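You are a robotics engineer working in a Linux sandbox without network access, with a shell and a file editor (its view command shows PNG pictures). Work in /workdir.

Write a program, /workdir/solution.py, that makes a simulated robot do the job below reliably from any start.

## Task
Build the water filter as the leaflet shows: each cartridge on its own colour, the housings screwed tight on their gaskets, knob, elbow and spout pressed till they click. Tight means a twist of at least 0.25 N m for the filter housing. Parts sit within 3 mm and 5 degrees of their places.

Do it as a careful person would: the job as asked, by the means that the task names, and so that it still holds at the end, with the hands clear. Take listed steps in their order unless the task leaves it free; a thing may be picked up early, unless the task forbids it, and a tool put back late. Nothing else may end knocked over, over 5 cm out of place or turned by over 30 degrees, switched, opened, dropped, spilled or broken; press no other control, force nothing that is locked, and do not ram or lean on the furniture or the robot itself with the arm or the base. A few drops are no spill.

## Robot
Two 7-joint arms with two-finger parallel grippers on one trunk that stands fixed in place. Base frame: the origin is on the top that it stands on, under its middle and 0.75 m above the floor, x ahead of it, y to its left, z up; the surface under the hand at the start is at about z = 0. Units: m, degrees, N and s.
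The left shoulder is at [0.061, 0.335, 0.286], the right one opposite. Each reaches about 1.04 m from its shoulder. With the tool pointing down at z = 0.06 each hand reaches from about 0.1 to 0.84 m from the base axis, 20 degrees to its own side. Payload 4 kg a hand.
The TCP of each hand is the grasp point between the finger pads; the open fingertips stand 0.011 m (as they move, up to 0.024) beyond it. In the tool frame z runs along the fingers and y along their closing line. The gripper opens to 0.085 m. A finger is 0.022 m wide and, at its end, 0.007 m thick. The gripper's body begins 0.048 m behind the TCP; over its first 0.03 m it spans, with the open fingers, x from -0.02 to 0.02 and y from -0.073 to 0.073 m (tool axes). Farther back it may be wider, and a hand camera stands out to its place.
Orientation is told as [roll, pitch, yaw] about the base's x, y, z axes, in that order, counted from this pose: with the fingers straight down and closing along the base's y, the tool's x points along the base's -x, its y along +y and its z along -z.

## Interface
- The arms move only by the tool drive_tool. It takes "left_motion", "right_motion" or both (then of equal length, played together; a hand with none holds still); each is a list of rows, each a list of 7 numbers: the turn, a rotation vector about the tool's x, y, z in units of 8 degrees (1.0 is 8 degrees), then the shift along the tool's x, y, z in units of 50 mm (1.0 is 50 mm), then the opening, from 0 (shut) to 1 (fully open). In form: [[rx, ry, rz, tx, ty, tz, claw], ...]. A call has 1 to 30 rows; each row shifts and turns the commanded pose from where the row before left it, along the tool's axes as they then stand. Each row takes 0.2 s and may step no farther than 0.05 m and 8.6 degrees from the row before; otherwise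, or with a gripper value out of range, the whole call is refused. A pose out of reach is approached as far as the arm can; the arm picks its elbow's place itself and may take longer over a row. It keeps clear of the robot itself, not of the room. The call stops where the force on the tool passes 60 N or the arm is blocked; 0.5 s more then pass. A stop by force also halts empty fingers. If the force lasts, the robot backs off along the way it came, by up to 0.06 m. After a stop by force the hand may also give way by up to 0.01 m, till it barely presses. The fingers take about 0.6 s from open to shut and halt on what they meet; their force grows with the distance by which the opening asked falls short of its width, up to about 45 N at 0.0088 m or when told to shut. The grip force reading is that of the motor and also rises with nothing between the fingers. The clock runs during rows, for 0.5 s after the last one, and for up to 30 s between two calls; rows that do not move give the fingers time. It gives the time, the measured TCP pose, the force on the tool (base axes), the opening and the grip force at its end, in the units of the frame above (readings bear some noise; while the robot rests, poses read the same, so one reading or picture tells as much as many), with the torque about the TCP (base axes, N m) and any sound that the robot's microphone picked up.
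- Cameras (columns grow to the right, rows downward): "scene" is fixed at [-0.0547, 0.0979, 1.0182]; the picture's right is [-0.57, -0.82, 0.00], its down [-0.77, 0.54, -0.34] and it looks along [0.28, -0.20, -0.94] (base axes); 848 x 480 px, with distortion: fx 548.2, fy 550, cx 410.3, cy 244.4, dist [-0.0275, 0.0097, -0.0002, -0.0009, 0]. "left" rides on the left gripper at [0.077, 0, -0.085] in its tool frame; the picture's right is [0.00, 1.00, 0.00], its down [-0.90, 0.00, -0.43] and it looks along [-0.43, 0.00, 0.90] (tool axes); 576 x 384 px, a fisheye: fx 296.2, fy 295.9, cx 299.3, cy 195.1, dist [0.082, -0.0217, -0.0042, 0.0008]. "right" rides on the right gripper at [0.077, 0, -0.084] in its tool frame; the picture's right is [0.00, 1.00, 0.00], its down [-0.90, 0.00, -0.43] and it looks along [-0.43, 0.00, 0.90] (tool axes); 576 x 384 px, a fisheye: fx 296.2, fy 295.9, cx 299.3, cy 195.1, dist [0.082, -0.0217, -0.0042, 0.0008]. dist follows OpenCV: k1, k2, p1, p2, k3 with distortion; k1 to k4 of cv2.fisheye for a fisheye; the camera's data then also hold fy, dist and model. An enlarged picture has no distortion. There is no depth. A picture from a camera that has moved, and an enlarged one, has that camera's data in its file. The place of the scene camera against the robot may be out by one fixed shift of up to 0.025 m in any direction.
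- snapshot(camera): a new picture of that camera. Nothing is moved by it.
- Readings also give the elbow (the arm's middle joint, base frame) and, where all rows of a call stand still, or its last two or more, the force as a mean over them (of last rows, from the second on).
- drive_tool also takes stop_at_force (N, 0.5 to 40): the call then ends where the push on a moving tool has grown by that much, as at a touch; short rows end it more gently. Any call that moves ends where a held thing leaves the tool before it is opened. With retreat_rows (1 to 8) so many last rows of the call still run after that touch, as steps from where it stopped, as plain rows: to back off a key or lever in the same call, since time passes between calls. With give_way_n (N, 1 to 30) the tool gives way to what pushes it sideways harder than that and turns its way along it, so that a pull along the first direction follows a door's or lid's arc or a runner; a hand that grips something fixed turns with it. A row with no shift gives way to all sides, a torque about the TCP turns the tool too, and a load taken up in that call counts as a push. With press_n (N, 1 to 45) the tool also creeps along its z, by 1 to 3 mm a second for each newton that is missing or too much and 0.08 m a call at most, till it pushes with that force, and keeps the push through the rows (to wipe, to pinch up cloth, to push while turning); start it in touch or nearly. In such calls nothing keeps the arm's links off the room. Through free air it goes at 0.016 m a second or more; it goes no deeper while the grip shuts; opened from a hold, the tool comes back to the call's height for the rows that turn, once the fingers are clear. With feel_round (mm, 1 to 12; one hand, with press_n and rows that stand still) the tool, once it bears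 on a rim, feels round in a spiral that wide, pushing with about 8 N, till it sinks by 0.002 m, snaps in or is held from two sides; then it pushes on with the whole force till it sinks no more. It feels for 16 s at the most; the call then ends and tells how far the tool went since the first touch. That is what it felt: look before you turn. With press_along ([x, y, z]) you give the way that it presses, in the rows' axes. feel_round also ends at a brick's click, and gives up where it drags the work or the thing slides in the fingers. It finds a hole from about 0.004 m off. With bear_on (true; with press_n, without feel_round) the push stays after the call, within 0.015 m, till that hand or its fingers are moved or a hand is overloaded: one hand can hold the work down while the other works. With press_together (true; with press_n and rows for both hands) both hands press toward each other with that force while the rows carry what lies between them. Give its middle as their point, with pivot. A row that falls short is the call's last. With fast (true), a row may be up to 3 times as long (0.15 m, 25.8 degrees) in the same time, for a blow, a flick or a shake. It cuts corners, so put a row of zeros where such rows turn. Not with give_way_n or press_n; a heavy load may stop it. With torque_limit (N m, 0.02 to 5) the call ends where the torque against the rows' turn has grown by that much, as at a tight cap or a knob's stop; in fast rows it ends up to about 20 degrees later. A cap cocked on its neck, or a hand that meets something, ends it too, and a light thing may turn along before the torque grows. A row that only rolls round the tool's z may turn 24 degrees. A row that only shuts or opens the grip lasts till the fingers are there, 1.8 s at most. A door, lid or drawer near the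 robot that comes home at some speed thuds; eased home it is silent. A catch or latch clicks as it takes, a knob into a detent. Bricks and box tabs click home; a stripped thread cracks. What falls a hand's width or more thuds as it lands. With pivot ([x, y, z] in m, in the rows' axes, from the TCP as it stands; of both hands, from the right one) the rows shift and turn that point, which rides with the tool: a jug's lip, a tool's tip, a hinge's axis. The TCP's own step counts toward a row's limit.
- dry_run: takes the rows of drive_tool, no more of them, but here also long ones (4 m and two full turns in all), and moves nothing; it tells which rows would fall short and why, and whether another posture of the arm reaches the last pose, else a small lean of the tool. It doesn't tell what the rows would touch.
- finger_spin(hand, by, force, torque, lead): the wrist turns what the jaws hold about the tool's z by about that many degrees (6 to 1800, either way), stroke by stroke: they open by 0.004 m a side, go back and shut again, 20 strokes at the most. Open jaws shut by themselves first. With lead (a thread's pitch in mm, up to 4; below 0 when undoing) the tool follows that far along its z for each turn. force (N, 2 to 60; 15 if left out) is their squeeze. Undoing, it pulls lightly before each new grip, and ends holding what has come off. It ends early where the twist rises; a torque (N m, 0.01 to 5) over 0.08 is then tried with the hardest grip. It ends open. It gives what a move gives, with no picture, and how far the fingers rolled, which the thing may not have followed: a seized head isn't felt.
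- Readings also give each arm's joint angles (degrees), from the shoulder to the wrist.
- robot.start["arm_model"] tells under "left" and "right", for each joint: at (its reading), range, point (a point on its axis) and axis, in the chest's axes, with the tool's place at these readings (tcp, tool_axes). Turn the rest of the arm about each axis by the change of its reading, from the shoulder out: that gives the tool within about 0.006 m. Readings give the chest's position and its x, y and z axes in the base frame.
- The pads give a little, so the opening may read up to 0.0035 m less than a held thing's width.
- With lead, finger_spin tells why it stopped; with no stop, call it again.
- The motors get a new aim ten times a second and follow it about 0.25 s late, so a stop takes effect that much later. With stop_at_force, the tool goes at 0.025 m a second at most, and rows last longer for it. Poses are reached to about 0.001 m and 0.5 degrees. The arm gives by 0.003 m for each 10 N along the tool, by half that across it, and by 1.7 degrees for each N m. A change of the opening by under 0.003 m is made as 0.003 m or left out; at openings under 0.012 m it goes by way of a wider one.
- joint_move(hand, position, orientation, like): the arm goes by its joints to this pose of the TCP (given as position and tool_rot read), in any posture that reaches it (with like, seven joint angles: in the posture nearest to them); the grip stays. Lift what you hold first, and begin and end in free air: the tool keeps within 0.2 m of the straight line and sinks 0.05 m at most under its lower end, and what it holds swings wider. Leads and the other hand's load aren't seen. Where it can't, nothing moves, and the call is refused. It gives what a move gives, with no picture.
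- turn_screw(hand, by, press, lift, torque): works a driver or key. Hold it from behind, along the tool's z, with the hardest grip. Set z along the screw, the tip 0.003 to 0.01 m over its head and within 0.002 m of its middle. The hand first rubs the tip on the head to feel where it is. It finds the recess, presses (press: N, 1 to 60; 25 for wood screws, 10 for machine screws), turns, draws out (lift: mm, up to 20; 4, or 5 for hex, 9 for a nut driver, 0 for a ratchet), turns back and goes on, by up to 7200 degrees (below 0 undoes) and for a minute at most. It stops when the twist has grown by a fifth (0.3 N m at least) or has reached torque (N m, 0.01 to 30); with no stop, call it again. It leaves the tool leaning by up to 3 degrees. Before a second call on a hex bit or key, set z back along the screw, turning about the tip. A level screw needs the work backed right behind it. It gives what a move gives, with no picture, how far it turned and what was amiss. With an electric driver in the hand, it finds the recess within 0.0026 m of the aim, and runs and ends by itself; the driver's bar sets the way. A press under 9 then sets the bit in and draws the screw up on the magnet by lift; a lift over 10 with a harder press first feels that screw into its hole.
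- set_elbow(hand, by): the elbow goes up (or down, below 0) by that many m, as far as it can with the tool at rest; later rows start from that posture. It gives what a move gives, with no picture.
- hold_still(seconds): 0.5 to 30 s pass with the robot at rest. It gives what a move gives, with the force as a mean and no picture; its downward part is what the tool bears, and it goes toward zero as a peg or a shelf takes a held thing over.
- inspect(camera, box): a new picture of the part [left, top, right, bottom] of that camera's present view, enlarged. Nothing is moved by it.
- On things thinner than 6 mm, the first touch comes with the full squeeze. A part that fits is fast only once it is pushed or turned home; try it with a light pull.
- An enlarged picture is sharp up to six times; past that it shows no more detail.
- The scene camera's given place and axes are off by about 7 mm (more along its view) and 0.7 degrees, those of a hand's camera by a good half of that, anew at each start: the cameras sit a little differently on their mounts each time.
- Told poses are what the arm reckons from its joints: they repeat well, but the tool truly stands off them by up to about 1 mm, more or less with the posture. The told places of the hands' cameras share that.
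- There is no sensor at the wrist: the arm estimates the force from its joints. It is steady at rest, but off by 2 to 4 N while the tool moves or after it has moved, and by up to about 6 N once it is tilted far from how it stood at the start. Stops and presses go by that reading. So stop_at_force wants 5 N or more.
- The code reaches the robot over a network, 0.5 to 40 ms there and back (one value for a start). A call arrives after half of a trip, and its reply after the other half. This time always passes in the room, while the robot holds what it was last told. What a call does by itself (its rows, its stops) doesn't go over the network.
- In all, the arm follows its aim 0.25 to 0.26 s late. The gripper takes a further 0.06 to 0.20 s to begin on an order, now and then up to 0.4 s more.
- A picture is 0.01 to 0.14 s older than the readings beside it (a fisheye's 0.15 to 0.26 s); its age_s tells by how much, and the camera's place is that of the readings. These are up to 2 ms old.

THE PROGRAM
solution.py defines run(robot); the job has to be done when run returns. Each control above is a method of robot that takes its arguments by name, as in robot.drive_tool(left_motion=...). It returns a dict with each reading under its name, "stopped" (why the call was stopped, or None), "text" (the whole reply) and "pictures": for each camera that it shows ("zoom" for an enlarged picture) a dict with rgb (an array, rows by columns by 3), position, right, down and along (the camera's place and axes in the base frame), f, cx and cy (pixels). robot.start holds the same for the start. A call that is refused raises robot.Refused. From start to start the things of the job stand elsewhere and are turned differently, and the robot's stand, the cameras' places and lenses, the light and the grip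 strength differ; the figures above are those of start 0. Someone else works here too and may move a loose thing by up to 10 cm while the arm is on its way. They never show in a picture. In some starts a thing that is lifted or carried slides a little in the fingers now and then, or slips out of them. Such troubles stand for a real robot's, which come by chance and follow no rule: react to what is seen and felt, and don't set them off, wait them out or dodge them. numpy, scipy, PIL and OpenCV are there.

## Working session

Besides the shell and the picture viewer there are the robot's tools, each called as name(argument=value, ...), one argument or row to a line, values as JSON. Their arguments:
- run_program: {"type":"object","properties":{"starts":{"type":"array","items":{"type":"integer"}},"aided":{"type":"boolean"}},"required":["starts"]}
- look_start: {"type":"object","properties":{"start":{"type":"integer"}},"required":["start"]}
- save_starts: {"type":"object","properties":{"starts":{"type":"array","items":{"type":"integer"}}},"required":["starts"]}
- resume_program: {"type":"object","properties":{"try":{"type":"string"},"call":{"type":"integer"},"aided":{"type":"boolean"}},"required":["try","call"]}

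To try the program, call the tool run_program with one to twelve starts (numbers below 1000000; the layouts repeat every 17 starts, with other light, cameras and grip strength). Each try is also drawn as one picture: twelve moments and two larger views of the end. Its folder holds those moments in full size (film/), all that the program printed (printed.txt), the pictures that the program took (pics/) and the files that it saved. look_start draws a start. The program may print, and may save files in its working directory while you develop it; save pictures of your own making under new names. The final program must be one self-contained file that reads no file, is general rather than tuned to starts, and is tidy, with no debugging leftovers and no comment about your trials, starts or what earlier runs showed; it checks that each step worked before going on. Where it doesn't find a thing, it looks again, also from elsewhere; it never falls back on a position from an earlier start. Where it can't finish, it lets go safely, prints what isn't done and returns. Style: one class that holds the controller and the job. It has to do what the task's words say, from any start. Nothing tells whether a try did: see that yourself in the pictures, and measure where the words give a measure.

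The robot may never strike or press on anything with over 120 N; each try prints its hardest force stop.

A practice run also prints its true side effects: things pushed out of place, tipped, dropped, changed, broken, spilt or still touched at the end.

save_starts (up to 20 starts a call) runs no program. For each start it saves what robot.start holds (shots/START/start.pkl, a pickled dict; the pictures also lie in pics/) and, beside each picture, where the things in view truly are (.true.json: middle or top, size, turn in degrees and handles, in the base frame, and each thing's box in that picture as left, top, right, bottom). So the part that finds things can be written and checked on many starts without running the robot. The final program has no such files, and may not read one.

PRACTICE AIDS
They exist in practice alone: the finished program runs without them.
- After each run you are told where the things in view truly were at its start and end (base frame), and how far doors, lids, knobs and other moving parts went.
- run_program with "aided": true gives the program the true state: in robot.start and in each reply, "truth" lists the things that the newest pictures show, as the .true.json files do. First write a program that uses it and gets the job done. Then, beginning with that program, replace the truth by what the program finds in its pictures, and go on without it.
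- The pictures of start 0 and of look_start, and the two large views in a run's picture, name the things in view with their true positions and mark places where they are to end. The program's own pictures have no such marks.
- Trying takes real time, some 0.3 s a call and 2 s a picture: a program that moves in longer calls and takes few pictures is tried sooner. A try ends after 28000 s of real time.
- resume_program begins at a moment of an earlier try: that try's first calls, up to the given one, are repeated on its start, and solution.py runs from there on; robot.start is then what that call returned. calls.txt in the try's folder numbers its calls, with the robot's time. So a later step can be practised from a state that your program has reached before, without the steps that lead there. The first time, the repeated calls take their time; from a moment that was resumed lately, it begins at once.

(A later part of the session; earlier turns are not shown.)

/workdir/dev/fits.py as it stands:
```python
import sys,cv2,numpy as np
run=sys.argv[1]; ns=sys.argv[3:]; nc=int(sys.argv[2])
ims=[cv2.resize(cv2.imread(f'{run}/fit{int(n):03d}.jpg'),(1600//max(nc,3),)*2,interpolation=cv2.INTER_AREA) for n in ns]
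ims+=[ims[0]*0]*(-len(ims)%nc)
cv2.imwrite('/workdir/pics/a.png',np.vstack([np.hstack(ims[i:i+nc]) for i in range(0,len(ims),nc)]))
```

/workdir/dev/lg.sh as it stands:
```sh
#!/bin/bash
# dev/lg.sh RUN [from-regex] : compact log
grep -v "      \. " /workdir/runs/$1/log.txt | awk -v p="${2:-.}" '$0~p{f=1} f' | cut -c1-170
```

```bash
cd /workdir; dev/lg.sh 028_start59 | head -120
```

```text
 970.3 resumed 970.3
 970.3 INSTALL housing
 970.3   find_base
 983.2    follow base #1 0.59 True d (-4.3 1.1 0.7|-0.0 0.0 2.1)
 986.9   found housing [ 0.275  -0.1029  0.082 ] lean 0 0.40  pic 2
 997.4    locate #2 0.36 True [ 0.275  -0.1029  0.0828] lean 0 d (-0.0 0.1 0.8|0.1 -0.1 0.0)
 997.4   screw
1005.4    follow housing #3 0.54 True d (-0.9 -0.2 -1.0|0.1 -0.2 0.0)
1010.0    follow housing #4 0.48 True d (-0.1 -0.2 0.2|0.1 -0.1 0.0)
1026.2    follow base #5 0.85 True d (-0.8 0.1 0.0|-0.0 0.0 0.0)
1026.2    examine #6 0.47 (-0.5 -0.4 33.1|0.2 0.3 0.0) lean 0.4 True
1026.2 INSTALL housing
1051.2    bare spots [[0.45, -0.54, 0.0], [0.24, -0.52, 0.0], [0.45, 0.2, 0.0], [0.4, 0.29, 0.0]]
1051.2   plan housing right cost 9.3 tilt 37 w 0.055 [ 0.0103 -0.4246  0.0304] lean 90 via (204.6 -555.4 28.0|-35.2 84.9 35.2)
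1064.1    follow housing #7 0.27 True d (5.1 -2.0 -2.1|-0.1 0.0 3.8)
1070.7    follow housing #8 0.00 False d (0.0 0.0 0.0|0.0 0.0 0.0)
1070.7    forget housing [ 0.0153 -0.4266  0.0283]
1070.7 !! housing: the housing isn't where it was
1070.7   find_base
1080.0    follow base #9 0.72 True d (0.4 0.7 0.0|-0.0 0.0 -0.0)
1089.5   found housing [ 0.0145 -0.4274  0.03  ] lean 90 0.55  pic 14
1107.1    locate #10 0.43 True [ 0.0148 -0.4265  0.0287] lean 91 d (0.3 0.9 -1.3|-0.6 0.3 -0.1)
1124.5    bare spots [[0.45, -0.54, 0.0], [0.24, -0.52, 0.0], [0.46, 0.19, 0.0], [0.41, 0.29, 0.0]]
1124.5   plan housing right cost 9.3 tilt 37 w 0.055 [ 0.0148 -0.4265  0.0287] lean 90 via (204.6 -555.4 28.0|-35.2 84.9 35.2)
1137.5    follow housing #11 0.37 True d (0.4 0.3 -0.7|0.4 -0.2 0.7)
1142.7    follow housing #12 0.28 True d (-0.4 1.4 -0.7|0.0 -0.0 0.9)
1147.3   set_down
1166.1    load #13 0.25 True d (-0.0 0.3 0.2|-0.2 0.1 -0.2)
1174.6   find_base
1184.2    follow base #14 0.72 True d (0.2 -0.4 0.0|-0.0 0.0 0.0)
1184.2   plan housing right cost 4.7 tilt 34 w 0.055 [ 0.2407 -0.5204  0.0311] lean 90 
1200.3    follow housing #15 0.51 True d (-2.6 0.4 0.4|0.1 -0.1 -1.0)
1205.4    follow housing #16 0.52 True d (-0.1 0.1 -0.1|-0.3 0.4 -1.0)
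1211.3   insert
1222.2    load #17 0.50 True d (0.1 -0.2 0.3|0.1 -0.1 -0.1)
1222.2    follow base #18 0.70 True d (-0.5 3.4 -0.2|0.0 0.0 0.1)
1228.8    load #19 0.50 True d (-0.0 0.0 0.3|-0.0 -0.1 0.0)
1228.8    follow base #20 0.48 True d (0.2 -2.4 -0.4|0.1 -0.1 -0.1)
1237.5    follow base #21 0.41 True d (0.1 0.2 -0.1|0.0 -0.0 0.1)
1237.5    examine #22 0.39 (0.1 -0.1 42.5|0.1 -0.0 0.0) lean 0.1 False
1237.5   screw
1247.1    follow housing #23 0.61 True d (-0.7 -2.1 -1.7|0.2 0.0 -0.0)
1251.6    follow housing #24 0.56 True d (-0.2 0.2 0.2|0.1 0.1 -0.0)
1382.5    follow base #25 0.65 True d (-1.2 -0.8 -0.1|-0.0 0.0 -0.0)
1382.5    examine #26 0.51 (0.7 0.1 32.6|0.1 0.2 0.0) lean 0.2 True
1382.5 INSTALL spout
1382.5   plan spout right cost 4.7 tilt 36 w 0.009 [ 0.3067 -0.5802  0.0719] lean 2 
1395.5    follow spout #27 0.53 True d (2.1 1.3 0.1|0.1 0.1 -1.2)
1401.4 !! spout: the right hand met something
1401.4   find_base
1412.1    follow base #28 0.69 True d (1.2 -0.7 0.1|-0.0 0.0 -0.1)
1412.1   plan spout right cost 6.2 tilt 3 w 0.009 [ 0.3088 -0.5789  0.072 ] lean 3 
1422.5    follow spout #29 0.35 True d (-0.5 -0.0 -0.1|0.1 -0.2 2.6)
1430.1    follow spout #30 0.23 True d (0.3 2.8 0.0|0.1 -0.3 -0.5)
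1433.0   draw_out
1437.4    follow holder #31 0.40 True d (1.1 -9.3 -0.0|-0.0 -0.0 -0.0)
1437.4   insert
1442.7    load #32 0.00 False d (0.0 0.0 0.0|0.0 0.0 0.0)
1442.7 !! spout: the spout doesn't show in the hand
1442.7   insert
1445.3    load #33 0.00 False d (0.0 0.0 0.0|0.0 0.0 0.0)
1445.3 !! spout: the spout doesn't show in the hand
1445.3   insert
1448.0    load #34 0.00 False d (0.0 0.0 0.0|0.0 0.0 0.0)
1448.0 !! spout: the spout doesn't show in the hand
1448.0   set_down
1454.3    load #35 0.00 False d (0.0 0.0 0.0|0.0 0.0 0.0)
1454.3    follow holder #36 0.31 True d (0.9 -2.9 -0.0|0.0 0.0 -0.0)
1474.1   find_base
1484.2    follow base #37 0.68 True d (0.3 -0.0 0.1|0.0 0.0 -0.1)
1484.2   plan spout right cost 6.2 tilt 3 w 0.009 [ 0.3109 -0.5885  0.0721] lean 3 
1494.4    follow spout #38 0.00 False d (0.0 0.0 0.0|0.0 0.0 0.0)
1494.4    forget spout [ 0.3109 -0.5885  0.0721]
1494.4 !! spout: the spout isn't where it was
1494.4   find_base
1504.3    follow base #39 0.69 True d (-0.0 0.1 0.1|0.0 0.0 0.0)
1515.1   found spout [ 0.3357 -0.6394  0.0095] lean 92 0.44  pic 44
1532.5    locate #40 0.31 True [ 0.3359 -0.6391  0.0103] lean 89 d (0.2 0.3 0.8|-1.6 -2.9 -0.4)
1547.8    bare spots [[0.45, -0.54, 0.0], [0.24, -0.45, 0.0], [0.24, -0.55, 0.0], [0.45, 0.2, 0.0], [0.4, 0.29, 0.0]]
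1547.8   plan spout right cost 8.2 tilt 23 w 0.009 [ 0.3359 -0.6391  0.0103] lean 89 
1561.3    follow spout #41 0.25 True d (-1.9 0.8 -0.5|1.1 -1.4 0.1)
1567.1    follow spout #42 0.26 True d (-2.0 3.4 -0.1|0.1 -0.3 0.3)
1571.9   insert
1584.2    load #43 0.47 True d (11.2 0.2 18.9|-0.1 16.2 -0.2)
1584.2    follow base #44 0.49 True d (-0.3 1.1 0.1|0.0 -0.0 -0.1)
1589.2    load #45 0.44 True d (-0.1 0.1 -0.2|-0.1 -0.2 -0.1)
1589.2    follow base #46 0.31 True d (-0.0 -0.1 0.1|0.0 -0.0 0.2)
1599.5    press low
1603.0    follow base #47 0.72 True d (-0.5 -0.1 0.1|0.0 -0.0 -0.1)
1603.0    forget spout [ 0.3667 -0.3014  0.0953]
1603.0 !! spout: the spout doesn't show on its seat
1603.0   find_base
1618.5    follow base #49 0.66 True d (0.6 -0.5 0.1|-0.0 0.0 0.0)
1632.1   found spout [ 0.4016 -0.2966  0.0102] lean 92 0.28  pic 56
1648.5    forget spout [ 0.4016 -0.2966  0.0102]
1648.5    locate #50 0.00 False [ 0.4016 -0.2966  0.0102] lean 92 d (0.0 0.0 0.0|0.0 0.0 0.0)
2306.7   found spout [ 0.3991 -0.295   0.0082] lean 92 0.29  pic 80
2324.7    forget spout [ 0.3991 -0.295   0.0082]
2324.7    locate #51 0.00 False [ 0.3991 -0.295   0.0082] lean 92 d (0.0 0.0 0.0|0.0 0.0 0.0)
2447.5   found spout [0.1543 0.0773 0.0729] lean 2 0.29  pic 87
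2480.3    forget spout [0.1543 0.0773 0.0729]
2480.3    locate #52 0.00 False [0.1543 0.0773 0.0729] lean 3 d (0.0 0.0 0.0|0.0 0.0 0.0)
2480.3   found spout [0.1537 0.0894 0.0729] lean 2 0.29  pic 87
2488.8    forget spout [0.1537 0.0894 0.0729]
2488.8    locate #53 0.00 False [0.1537 0.0894 0.0729] lean 3 d (0.0 0.0 0.0|0.0 0.0 0.0)
2488.8   found spout [0.1537 0.0862 0.0729] lean 2 0.28  pic 87
2497.3    forget spout [0.1537 0.0862 0.0729]
2497.3    locate #54 0.00 False [0.1537 0.0862 0.0729] lean 3 d (0.0 0.0 0.0|0.0 0.0 0.0)
2649.0 !! spout: not found: spout
2649.0   find_base
2681.4    follow base #55 0.67 True d (0.2 -0.5 0.0|-0.0 0.0 -0.1)
2748.7   found spout [ 0.3996 -0.3014  0.0066] lean 92 0.30  pic 103
2785.6    locate #56 0.39 True [ 0.3965 -0.2985  0.0101] lean 79 d (-3.1 2.9 3.5|9.5 21.8 1.9)
2801.1    bare spots [[0.45, -0.54, 0.0], [0.24, -0.44, 0.0], [0.46, 0.19, 0.0], [0.41, 0.29, 0.0]]
2801.1 !! spout: there is no way to bring it to its seat
2801.1   find_base
2808.0    follow base #57 0.71 True d (-0.3 0.4 0.0|-0.0 0.0 0.0)
2829.6    bare spots [[0.45, -0.54, 0.0], [0.24, -0.44, 0.0], [0.45, 0.21, 0.0], [0.4, 0.3, 0.0]]
2829.6 !! spout: there is no way to bring it to its seat
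2829.6   find_base
```

```bash
cd /workdir; awk '$1>=1382.5 && $1<=1475' runs/028_start59/log.txt | cut -c1-190; python3 dev/fits.py runs/028_start59 3 27 29 30 31 32 35
```

```text
1382.5    follow base #25 0.65 True d (-1.2 -0.8 -0.1|-0.0 0.0 -0.0)
1382.5    examine #26 0.51 (0.7 0.1 32.6|0.1 0.2 0.0) lean 0.2 True
1382.5 INSTALL spout
1382.5   plan spout right cost 4.7 tilt 36 w 0.009 [ 0.3067 -0.5802  0.0719] lean 2 
1384.7       . d r 2 [271.9, -280.9, 199.1] F [2.5, 1.0, -0.5] T -0.01 w 0.0696 q [-14, 61] 
1388.4       . j r 0 [309.4, -367.0, 190.2] F [0.7, 0.6, -1.6] T 0.25 w 0.0696 q [-5, 1] 
1392.2       . j r 0 [288.8, -559.4, 199.8] F [2.4, 1.0, -0.1] T -0.04 w 0.0696 q [2, -59] 
1392.9       . d r 1 [288.4, -559.1, 185.2] F [2.6, 0.5, 0.0] T -0.09 w 0.0696 q [2, -55] 
1394.4       . d r 3 [288.4, -559.2, 185.2] F [2.9, 0.0, -0.6] T 0.07 w 0.0224 q [2, -55] 
1395.5    follow spout #27 0.53 True d (2.1 1.3 0.1|0.1 0.1 -1.2)
1396.7       . d r 1 [290.7, -557.6, 186.0] F [2.2, 0.3, -0.6] T 0.13 w 0.0224 q [1, -55] 
1397.5       . d r 1 [291.3, -558.0, 184.8] F [2.3, 0.0, -0.1] T -0.05 w 0.0224 q [1, -57] 
1398.3       . d r 1 [291.3, -557.9, 185.7] F [2.5, 0.4, -0.6] T -0.06 w 0.0224 q [1, -57] 
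1398.3       . settled (-0.3 -0.2 -0.1|0.0 0.3 0.1)
1400.4       . d r 18 [291.6, -558.2, 158.5] F [0.8, -0.3, -0.6] T 0.27 w 0.0224 q [1, -46] 8 row 8 (right hand): touch
1401.4       . d r 12 [291.5, -559.1, 158.3] F [1.0, 0.3, 0.9] T -0.1 w 0.0228 q [1, -46] 8 row 2 (right hand): touch
1401.4 !! spout: the right hand met something
1401.4   find_base
1402.8       . d r 3 [291.0, -557.9, 219.9] F [1.3, 1.0, -0.7] T 0.0 w 0.0224 q [3, -66] 
1406.9       . j r 0 [0.3, -629.9, 380.1] F [0.5, -1.1, -0.8] T 0.06 w 0.0224 q [16, 1] 
1411.0       . j l 0 [294.6, -178.0, 338.2] F [-0.1, -1.7, 0.2] T -0.06 w 0.0852 q [-3, -1] 
1412.1    follow base #28 0.69 True d (1.2 -0.7 0.1|-0.0 0.0 -0.1)
1412.1   plan spout right cost 6.2 tilt 3 w 0.009 [ 0.3088 -0.5789  0.072 ] lean 3 
1417.6       . j l 0 [459.5, 420.2, 420.0] F [-1.3, -3.0, -0.5] T 0.02 w 0.0852 q [2, 3] 
1420.7       . j r 0 [309.3, -561.7, 199.7] F [1.1, -0.5, -1.1] T 0.01 w 0.0224 q [0, -44] 
1421.4       . d r 1 [308.9, -561.6, 183.6] F [2.1, 0.3, -0.8] T 0.01 w 0.0224 q [0, -43] 
1422.5    follow spout #29 0.35 True d (-0.5 -0.0 -0.1|0.1 -0.2 2.6)
1423.7       . d r 1 [307.2, -562.6, 184.3] F [2.9, 0.2, -0.3] T 0.14 w 0.0224 q [0, -40] 
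1424.4       . d r 1 [307.7, -561.6, 182.8] F [2.4, -0.4, 0.0] T 0.14 w 0.0224 q [0, -41] 
1425.2       . d r 1 [307.8, -561.5, 183.7] F [2.2, -0.6, -0.4] T 0.29 w 0.0224 q [0, -41] 
1425.2       . settled (-0.4 -0.2 -0.2|0.1 -0.1 0.4)
1429.1       . d r 17 [307.4, -562.2, 99.8] F [0.6, -0.4, 0.0] T 0.09 w 0.0224 q [0, -39] 8 
1430.1    follow spout #30 0.23 True d (0.3 2.8 0.0|0.1 -0.3 -0.5)
1431.4       . d r 1 [307.8, -558.7, 99.9] F [0.5, -0.7, -0.3] T 0.12 w 0.0224 q [0, -40] 
1431.4       . settled (-0.5 0.1 -0.3|0.0 0.4 -0.1)
1433.0       . d r 3 [307.6, -558.7, 100.0] F [-0.4, -0.7, -0.1] T 0.15 w 0.0088 q [0, -40] 
1433.0   draw_out
1433.9       . d r 2 [308.3, -553.7, 100.1] F [1.7, 0.9, -0.9] T 0.1 w 0.0088 q [2, -45] 8 
1436.4       . d r 10 [308.4, -554.1, 145.7] F [1.7, -0.1, -1.3] T 0.03 w 0.0088 q [3, -45] 20 
1437.4    follow holder #31 0.40 True d (1.1 -9.3 -0.0|-0.0 -0.0 -0.0)
1437.4   insert
1438.9       . d r 2 [308.1, -553.8, 180.8] F [3.6, -0.7, -1.5] T 0.07 w 0.0088 q [3, -45] 
1441.7       . j r 0 [347.1, -301.5, 179.4] F [2.1, -2.0, -2.2] T -0.02 w 0.0088 q [-2, -7] 
1442.7    load #32 0.00 False d (0.0 0.0 0.0|0.0 0.0 0.0)
1442.7 !! spout: the spout doesn't show in the hand
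1442.7   insert
1444.3       . j r 0 [347.1, -301.6, 179.4] F [2.3, -2.0, -2.1] T 0.0 w 0.0088 q [-2, -7] 
1445.3    load #33 0.00 False d (0.0 0.0 0.0|0.0 0.0 0.0)
1445.3 !! spout: the spout doesn't show in the hand
1445.3   insert
1447.0       . j r 0 [347.1, -301.6, 179.4] F [2.3, -2.0, -2.2] T 0.0 w 0.0088 q [-2, -7] 
1448.0    load #34 0.00 False d (0.0 0.0 0.0|0.0 0.0 0.0)
1448.0 !! spout: the spout doesn't show in the hand
1448.0   set_down
1451.6       . j r 0 [308.1, -553.1, 179.7] F [1.5, -1.0, -2.7] T 0.03 w 0.0088 q [3, -46] 
1453.2       . d r 2 [309.4, -555.1, 140.4] F [2.0, 0.5, -2.5] T 0.07 w 0.0088 q [3, -46] 
1454.3    load #35 0.00 False d (0.0 0.0 0.0|0.0 0.0 0.0)
1454.3    follow holder #36 0.31 True d (0.9 -2.9 -0.0|0.0 0.0 -0.0)
1455.7       . d r 1 [309.7, -565.0, 125.9] F [0.8, 0.8, -1.3] T 0.01 w 0.0088 q [3, -43] 
1457.2       . d r 1 [309.8, -565.5, 125.2] F [1.1, 0.3, -1.3] T 0.12 w 0.0088 q [3, -44] 
1457.2       . settled (-0.3 0.4 0.1|-0.3 0.2 0.1)
1460.1       . d r 27 [309.9, -565.7, 117.1] F [1.1, -0.2, 0.2] T 0.1 w 0.0088 q [3, -44] 6 row 12 (right hand): touch
1472.7       . d r 2 [307.9, -570.3, 99.8] F [2.4, -0.4, -0.1] T 0.13 w 0.0088 q [4, -42] 10 4 row 2 (right hand): it sank and bears again, or is held from two sides; the commanded pose is n
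1474.1       . d r 3 [307.9, -570.3, 99.7] F [2.6, -0.6, -0.4] T 0.13 w 0.0232 q [4, -42] 
1474.1   find_base
```

View /workdir/pics/a.png

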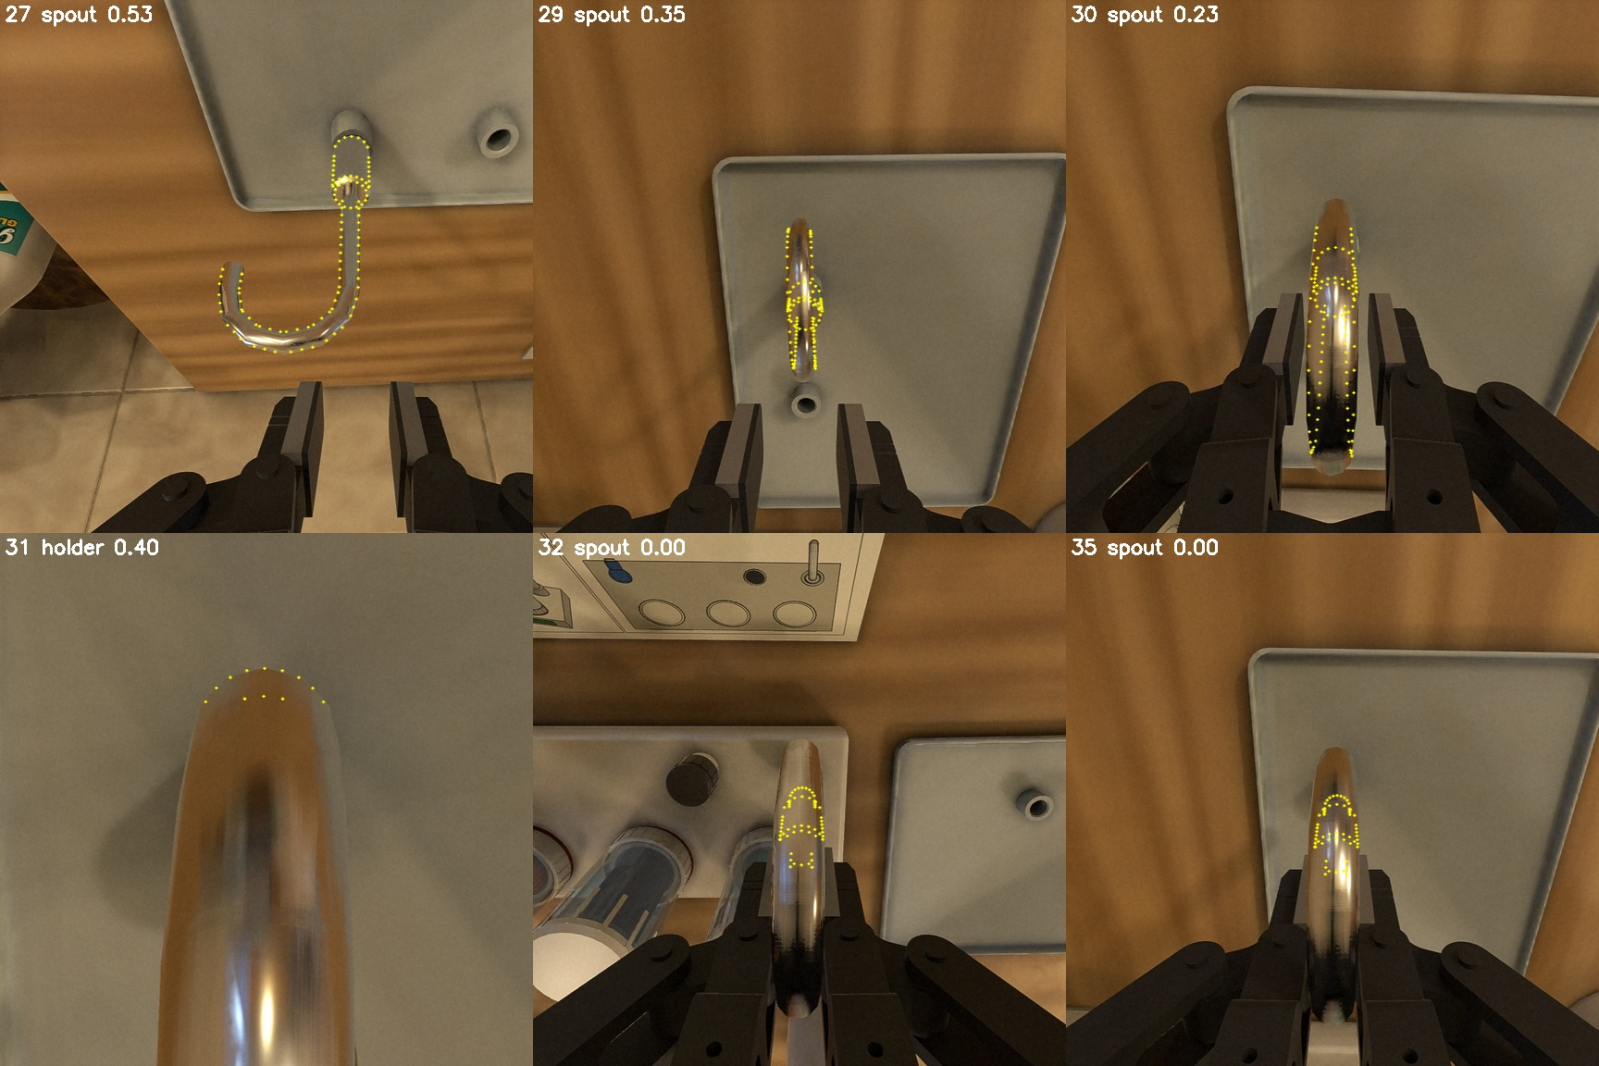

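```bash
cd /workdir; awk '$1>=1560 && $1<=1604' runs/028_start59/log.txt | cut -c1-170; python3 dev/fits.py runs/028_start59 3 41 42 43 45 48 50 51 56 38
```

```text
1560.3       . d r 3 [364.2, -637.6, 63.8] F [1.7, -0.6, -1.1] T 0.06 w 0.0228 q [0, 6] 
1561.3    follow spout #41 0.25 True d (-1.9 0.8 -0.5|1.1 -1.4 0.1)
1562.7       . d r 1 [362.4, -637.9, 64.9] F [2.4, -0.2, -1.1] T 0.2 w 0.0228 q [0, 7] 
1563.4       . d r 1 [362.4, -637.9, 63.6] F [2.2, 0.0, -0.9] T 0.37 w 0.0228 q [-1, 7] 
1564.1       . d r 1 [362.5, -637.8, 65.0] F [2.2, 0.5, -1.1] T 0.23 w 0.0228 q [0, 7] 
1564.1       . settled (0.1 -0.2 -0.9|0.2 0.4 0.2)
1566.1       . d r 7 [361.8, -637.1, 32.9] F [1.8, -0.8, -0.7] T 0.14 w 0.0228 q [0, 7] 8 
1567.1    follow spout #42 0.26 True d (-2.0 3.4 -0.1|0.1 -0.3 0.3)
1568.5       . d r 1 [359.9, -634.0, 34.4] F [2.0, -0.5, -1.3] T 0.09 w 0.0228 q [-1, 8] 
1568.5       . settled (-0.4 0.0 -0.5|-0.0 0.2 -0.5)
1570.0       . d r 3 [360.2, -634.2, 35.2] F [2.7, 0.3, 1.4] T 0.2 w 0.0088 q [-1, 8] 
1571.9       . d r 7 [360.3, -634.1, 64.2] F [2.3, -0.3, -3.3] T 0.16 w 0.0088 q [-1, 8] 20 
1571.9   insert
1574.0       . d r 7 [360.3, -634.6, 220.5] F [3.4, -0.5, -3.0] T 0.29 w 0.0088 q [0, 7] 
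1578.1       . j r 0 [367.2, -474.7, 173.2] F [1.6, -1.2, -2.6] T 0.35 w 0.0088 q [-23, 72] 
1582.0       . j r 0 [343.7, -324.8, 220.5] F [2.9, -0.9, -2.8] T 0.49 w 0.0088 q [-45, 136] 
1583.2       . d r 3 [343.3, -324.1, 169.4] F [1.6, -0.3, -1.8] T 0.25 w 0.0088 q [-42, 140] 
1584.2    load #43 0.47 True d (11.2 0.2 18.9|-0.1 16.2 -0.2)
1584.2    follow base #44 0.49 True d (-0.3 1.1 0.1|0.0 -0.0 -0.1)
1586.7       . d r 3 [343.6, -319.3, 176.9] F [3.7, -0.2, -3.2] T 0.67 w 0.0088 q [-43, 133] 
1586.7       . settled (0.0 0.1 -0.2|-0.4 -0.3 0.1)
1588.2       . d r 5 [344.2, -319.3, 152.5] F [2.9, -0.3, -3.7] T 0.44 w 0.0088 q [-42, 134] 8 
1589.2    load #45 0.44 True d (-0.1 0.1 -0.2|-0.1 -0.2 -0.1)
1589.2    follow base #46 0.31 True d (-0.0 -0.1 0.1|0.0 -0.0 0.2)
1589.2       . settled (0.1 0.3 -0.1|-0.1 0.1 0.0)
1596.8       . d r 28 [343.9, -319.8, 127.3] F [1.7, -0.5, -2.7] T 0.26 w 0.0088 q [-40, 135] 7 
1597.7       . d r 2 [343.7, -319.8, 125.6] F [1.6, -0.5, -2.9] T 0.31 w 0.0088 q [-40, 135] 
1598.6       . d r 2 [344.3, -319.1, 123.6] F [1.5, -0.8, -2.5] T 0.26 w 0.0088 q [-40, 135] 
1599.5       . d r 2 [344.2, -319.8, 121.9] F [1.7, -0.1, -2.0] T 0.21 w 0.0088 q [-40, 136] 
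1599.5    press low
1600.9       . d r 3 [343.5, -318.8, 121.8] F [1.6, -0.1, -2.2] T 0.23 w 0.0236 q [-40, 136] 
1602.0       . d r 3 [344.0, -319.0, 151.7] F [1.8, 0.1, -4.4] T 0.17 w 0.0236 q [-42, 134] 
1603.0    follow base #47 0.72 True d (-0.5 -0.1 0.1|0.0 -0.0 -0.1)
1603.0    forget spout [ 0.3667 -0.3014  0.0953]
1603.0 !! spout: the spout doesn't show on its seat
1603.0   find_base
```

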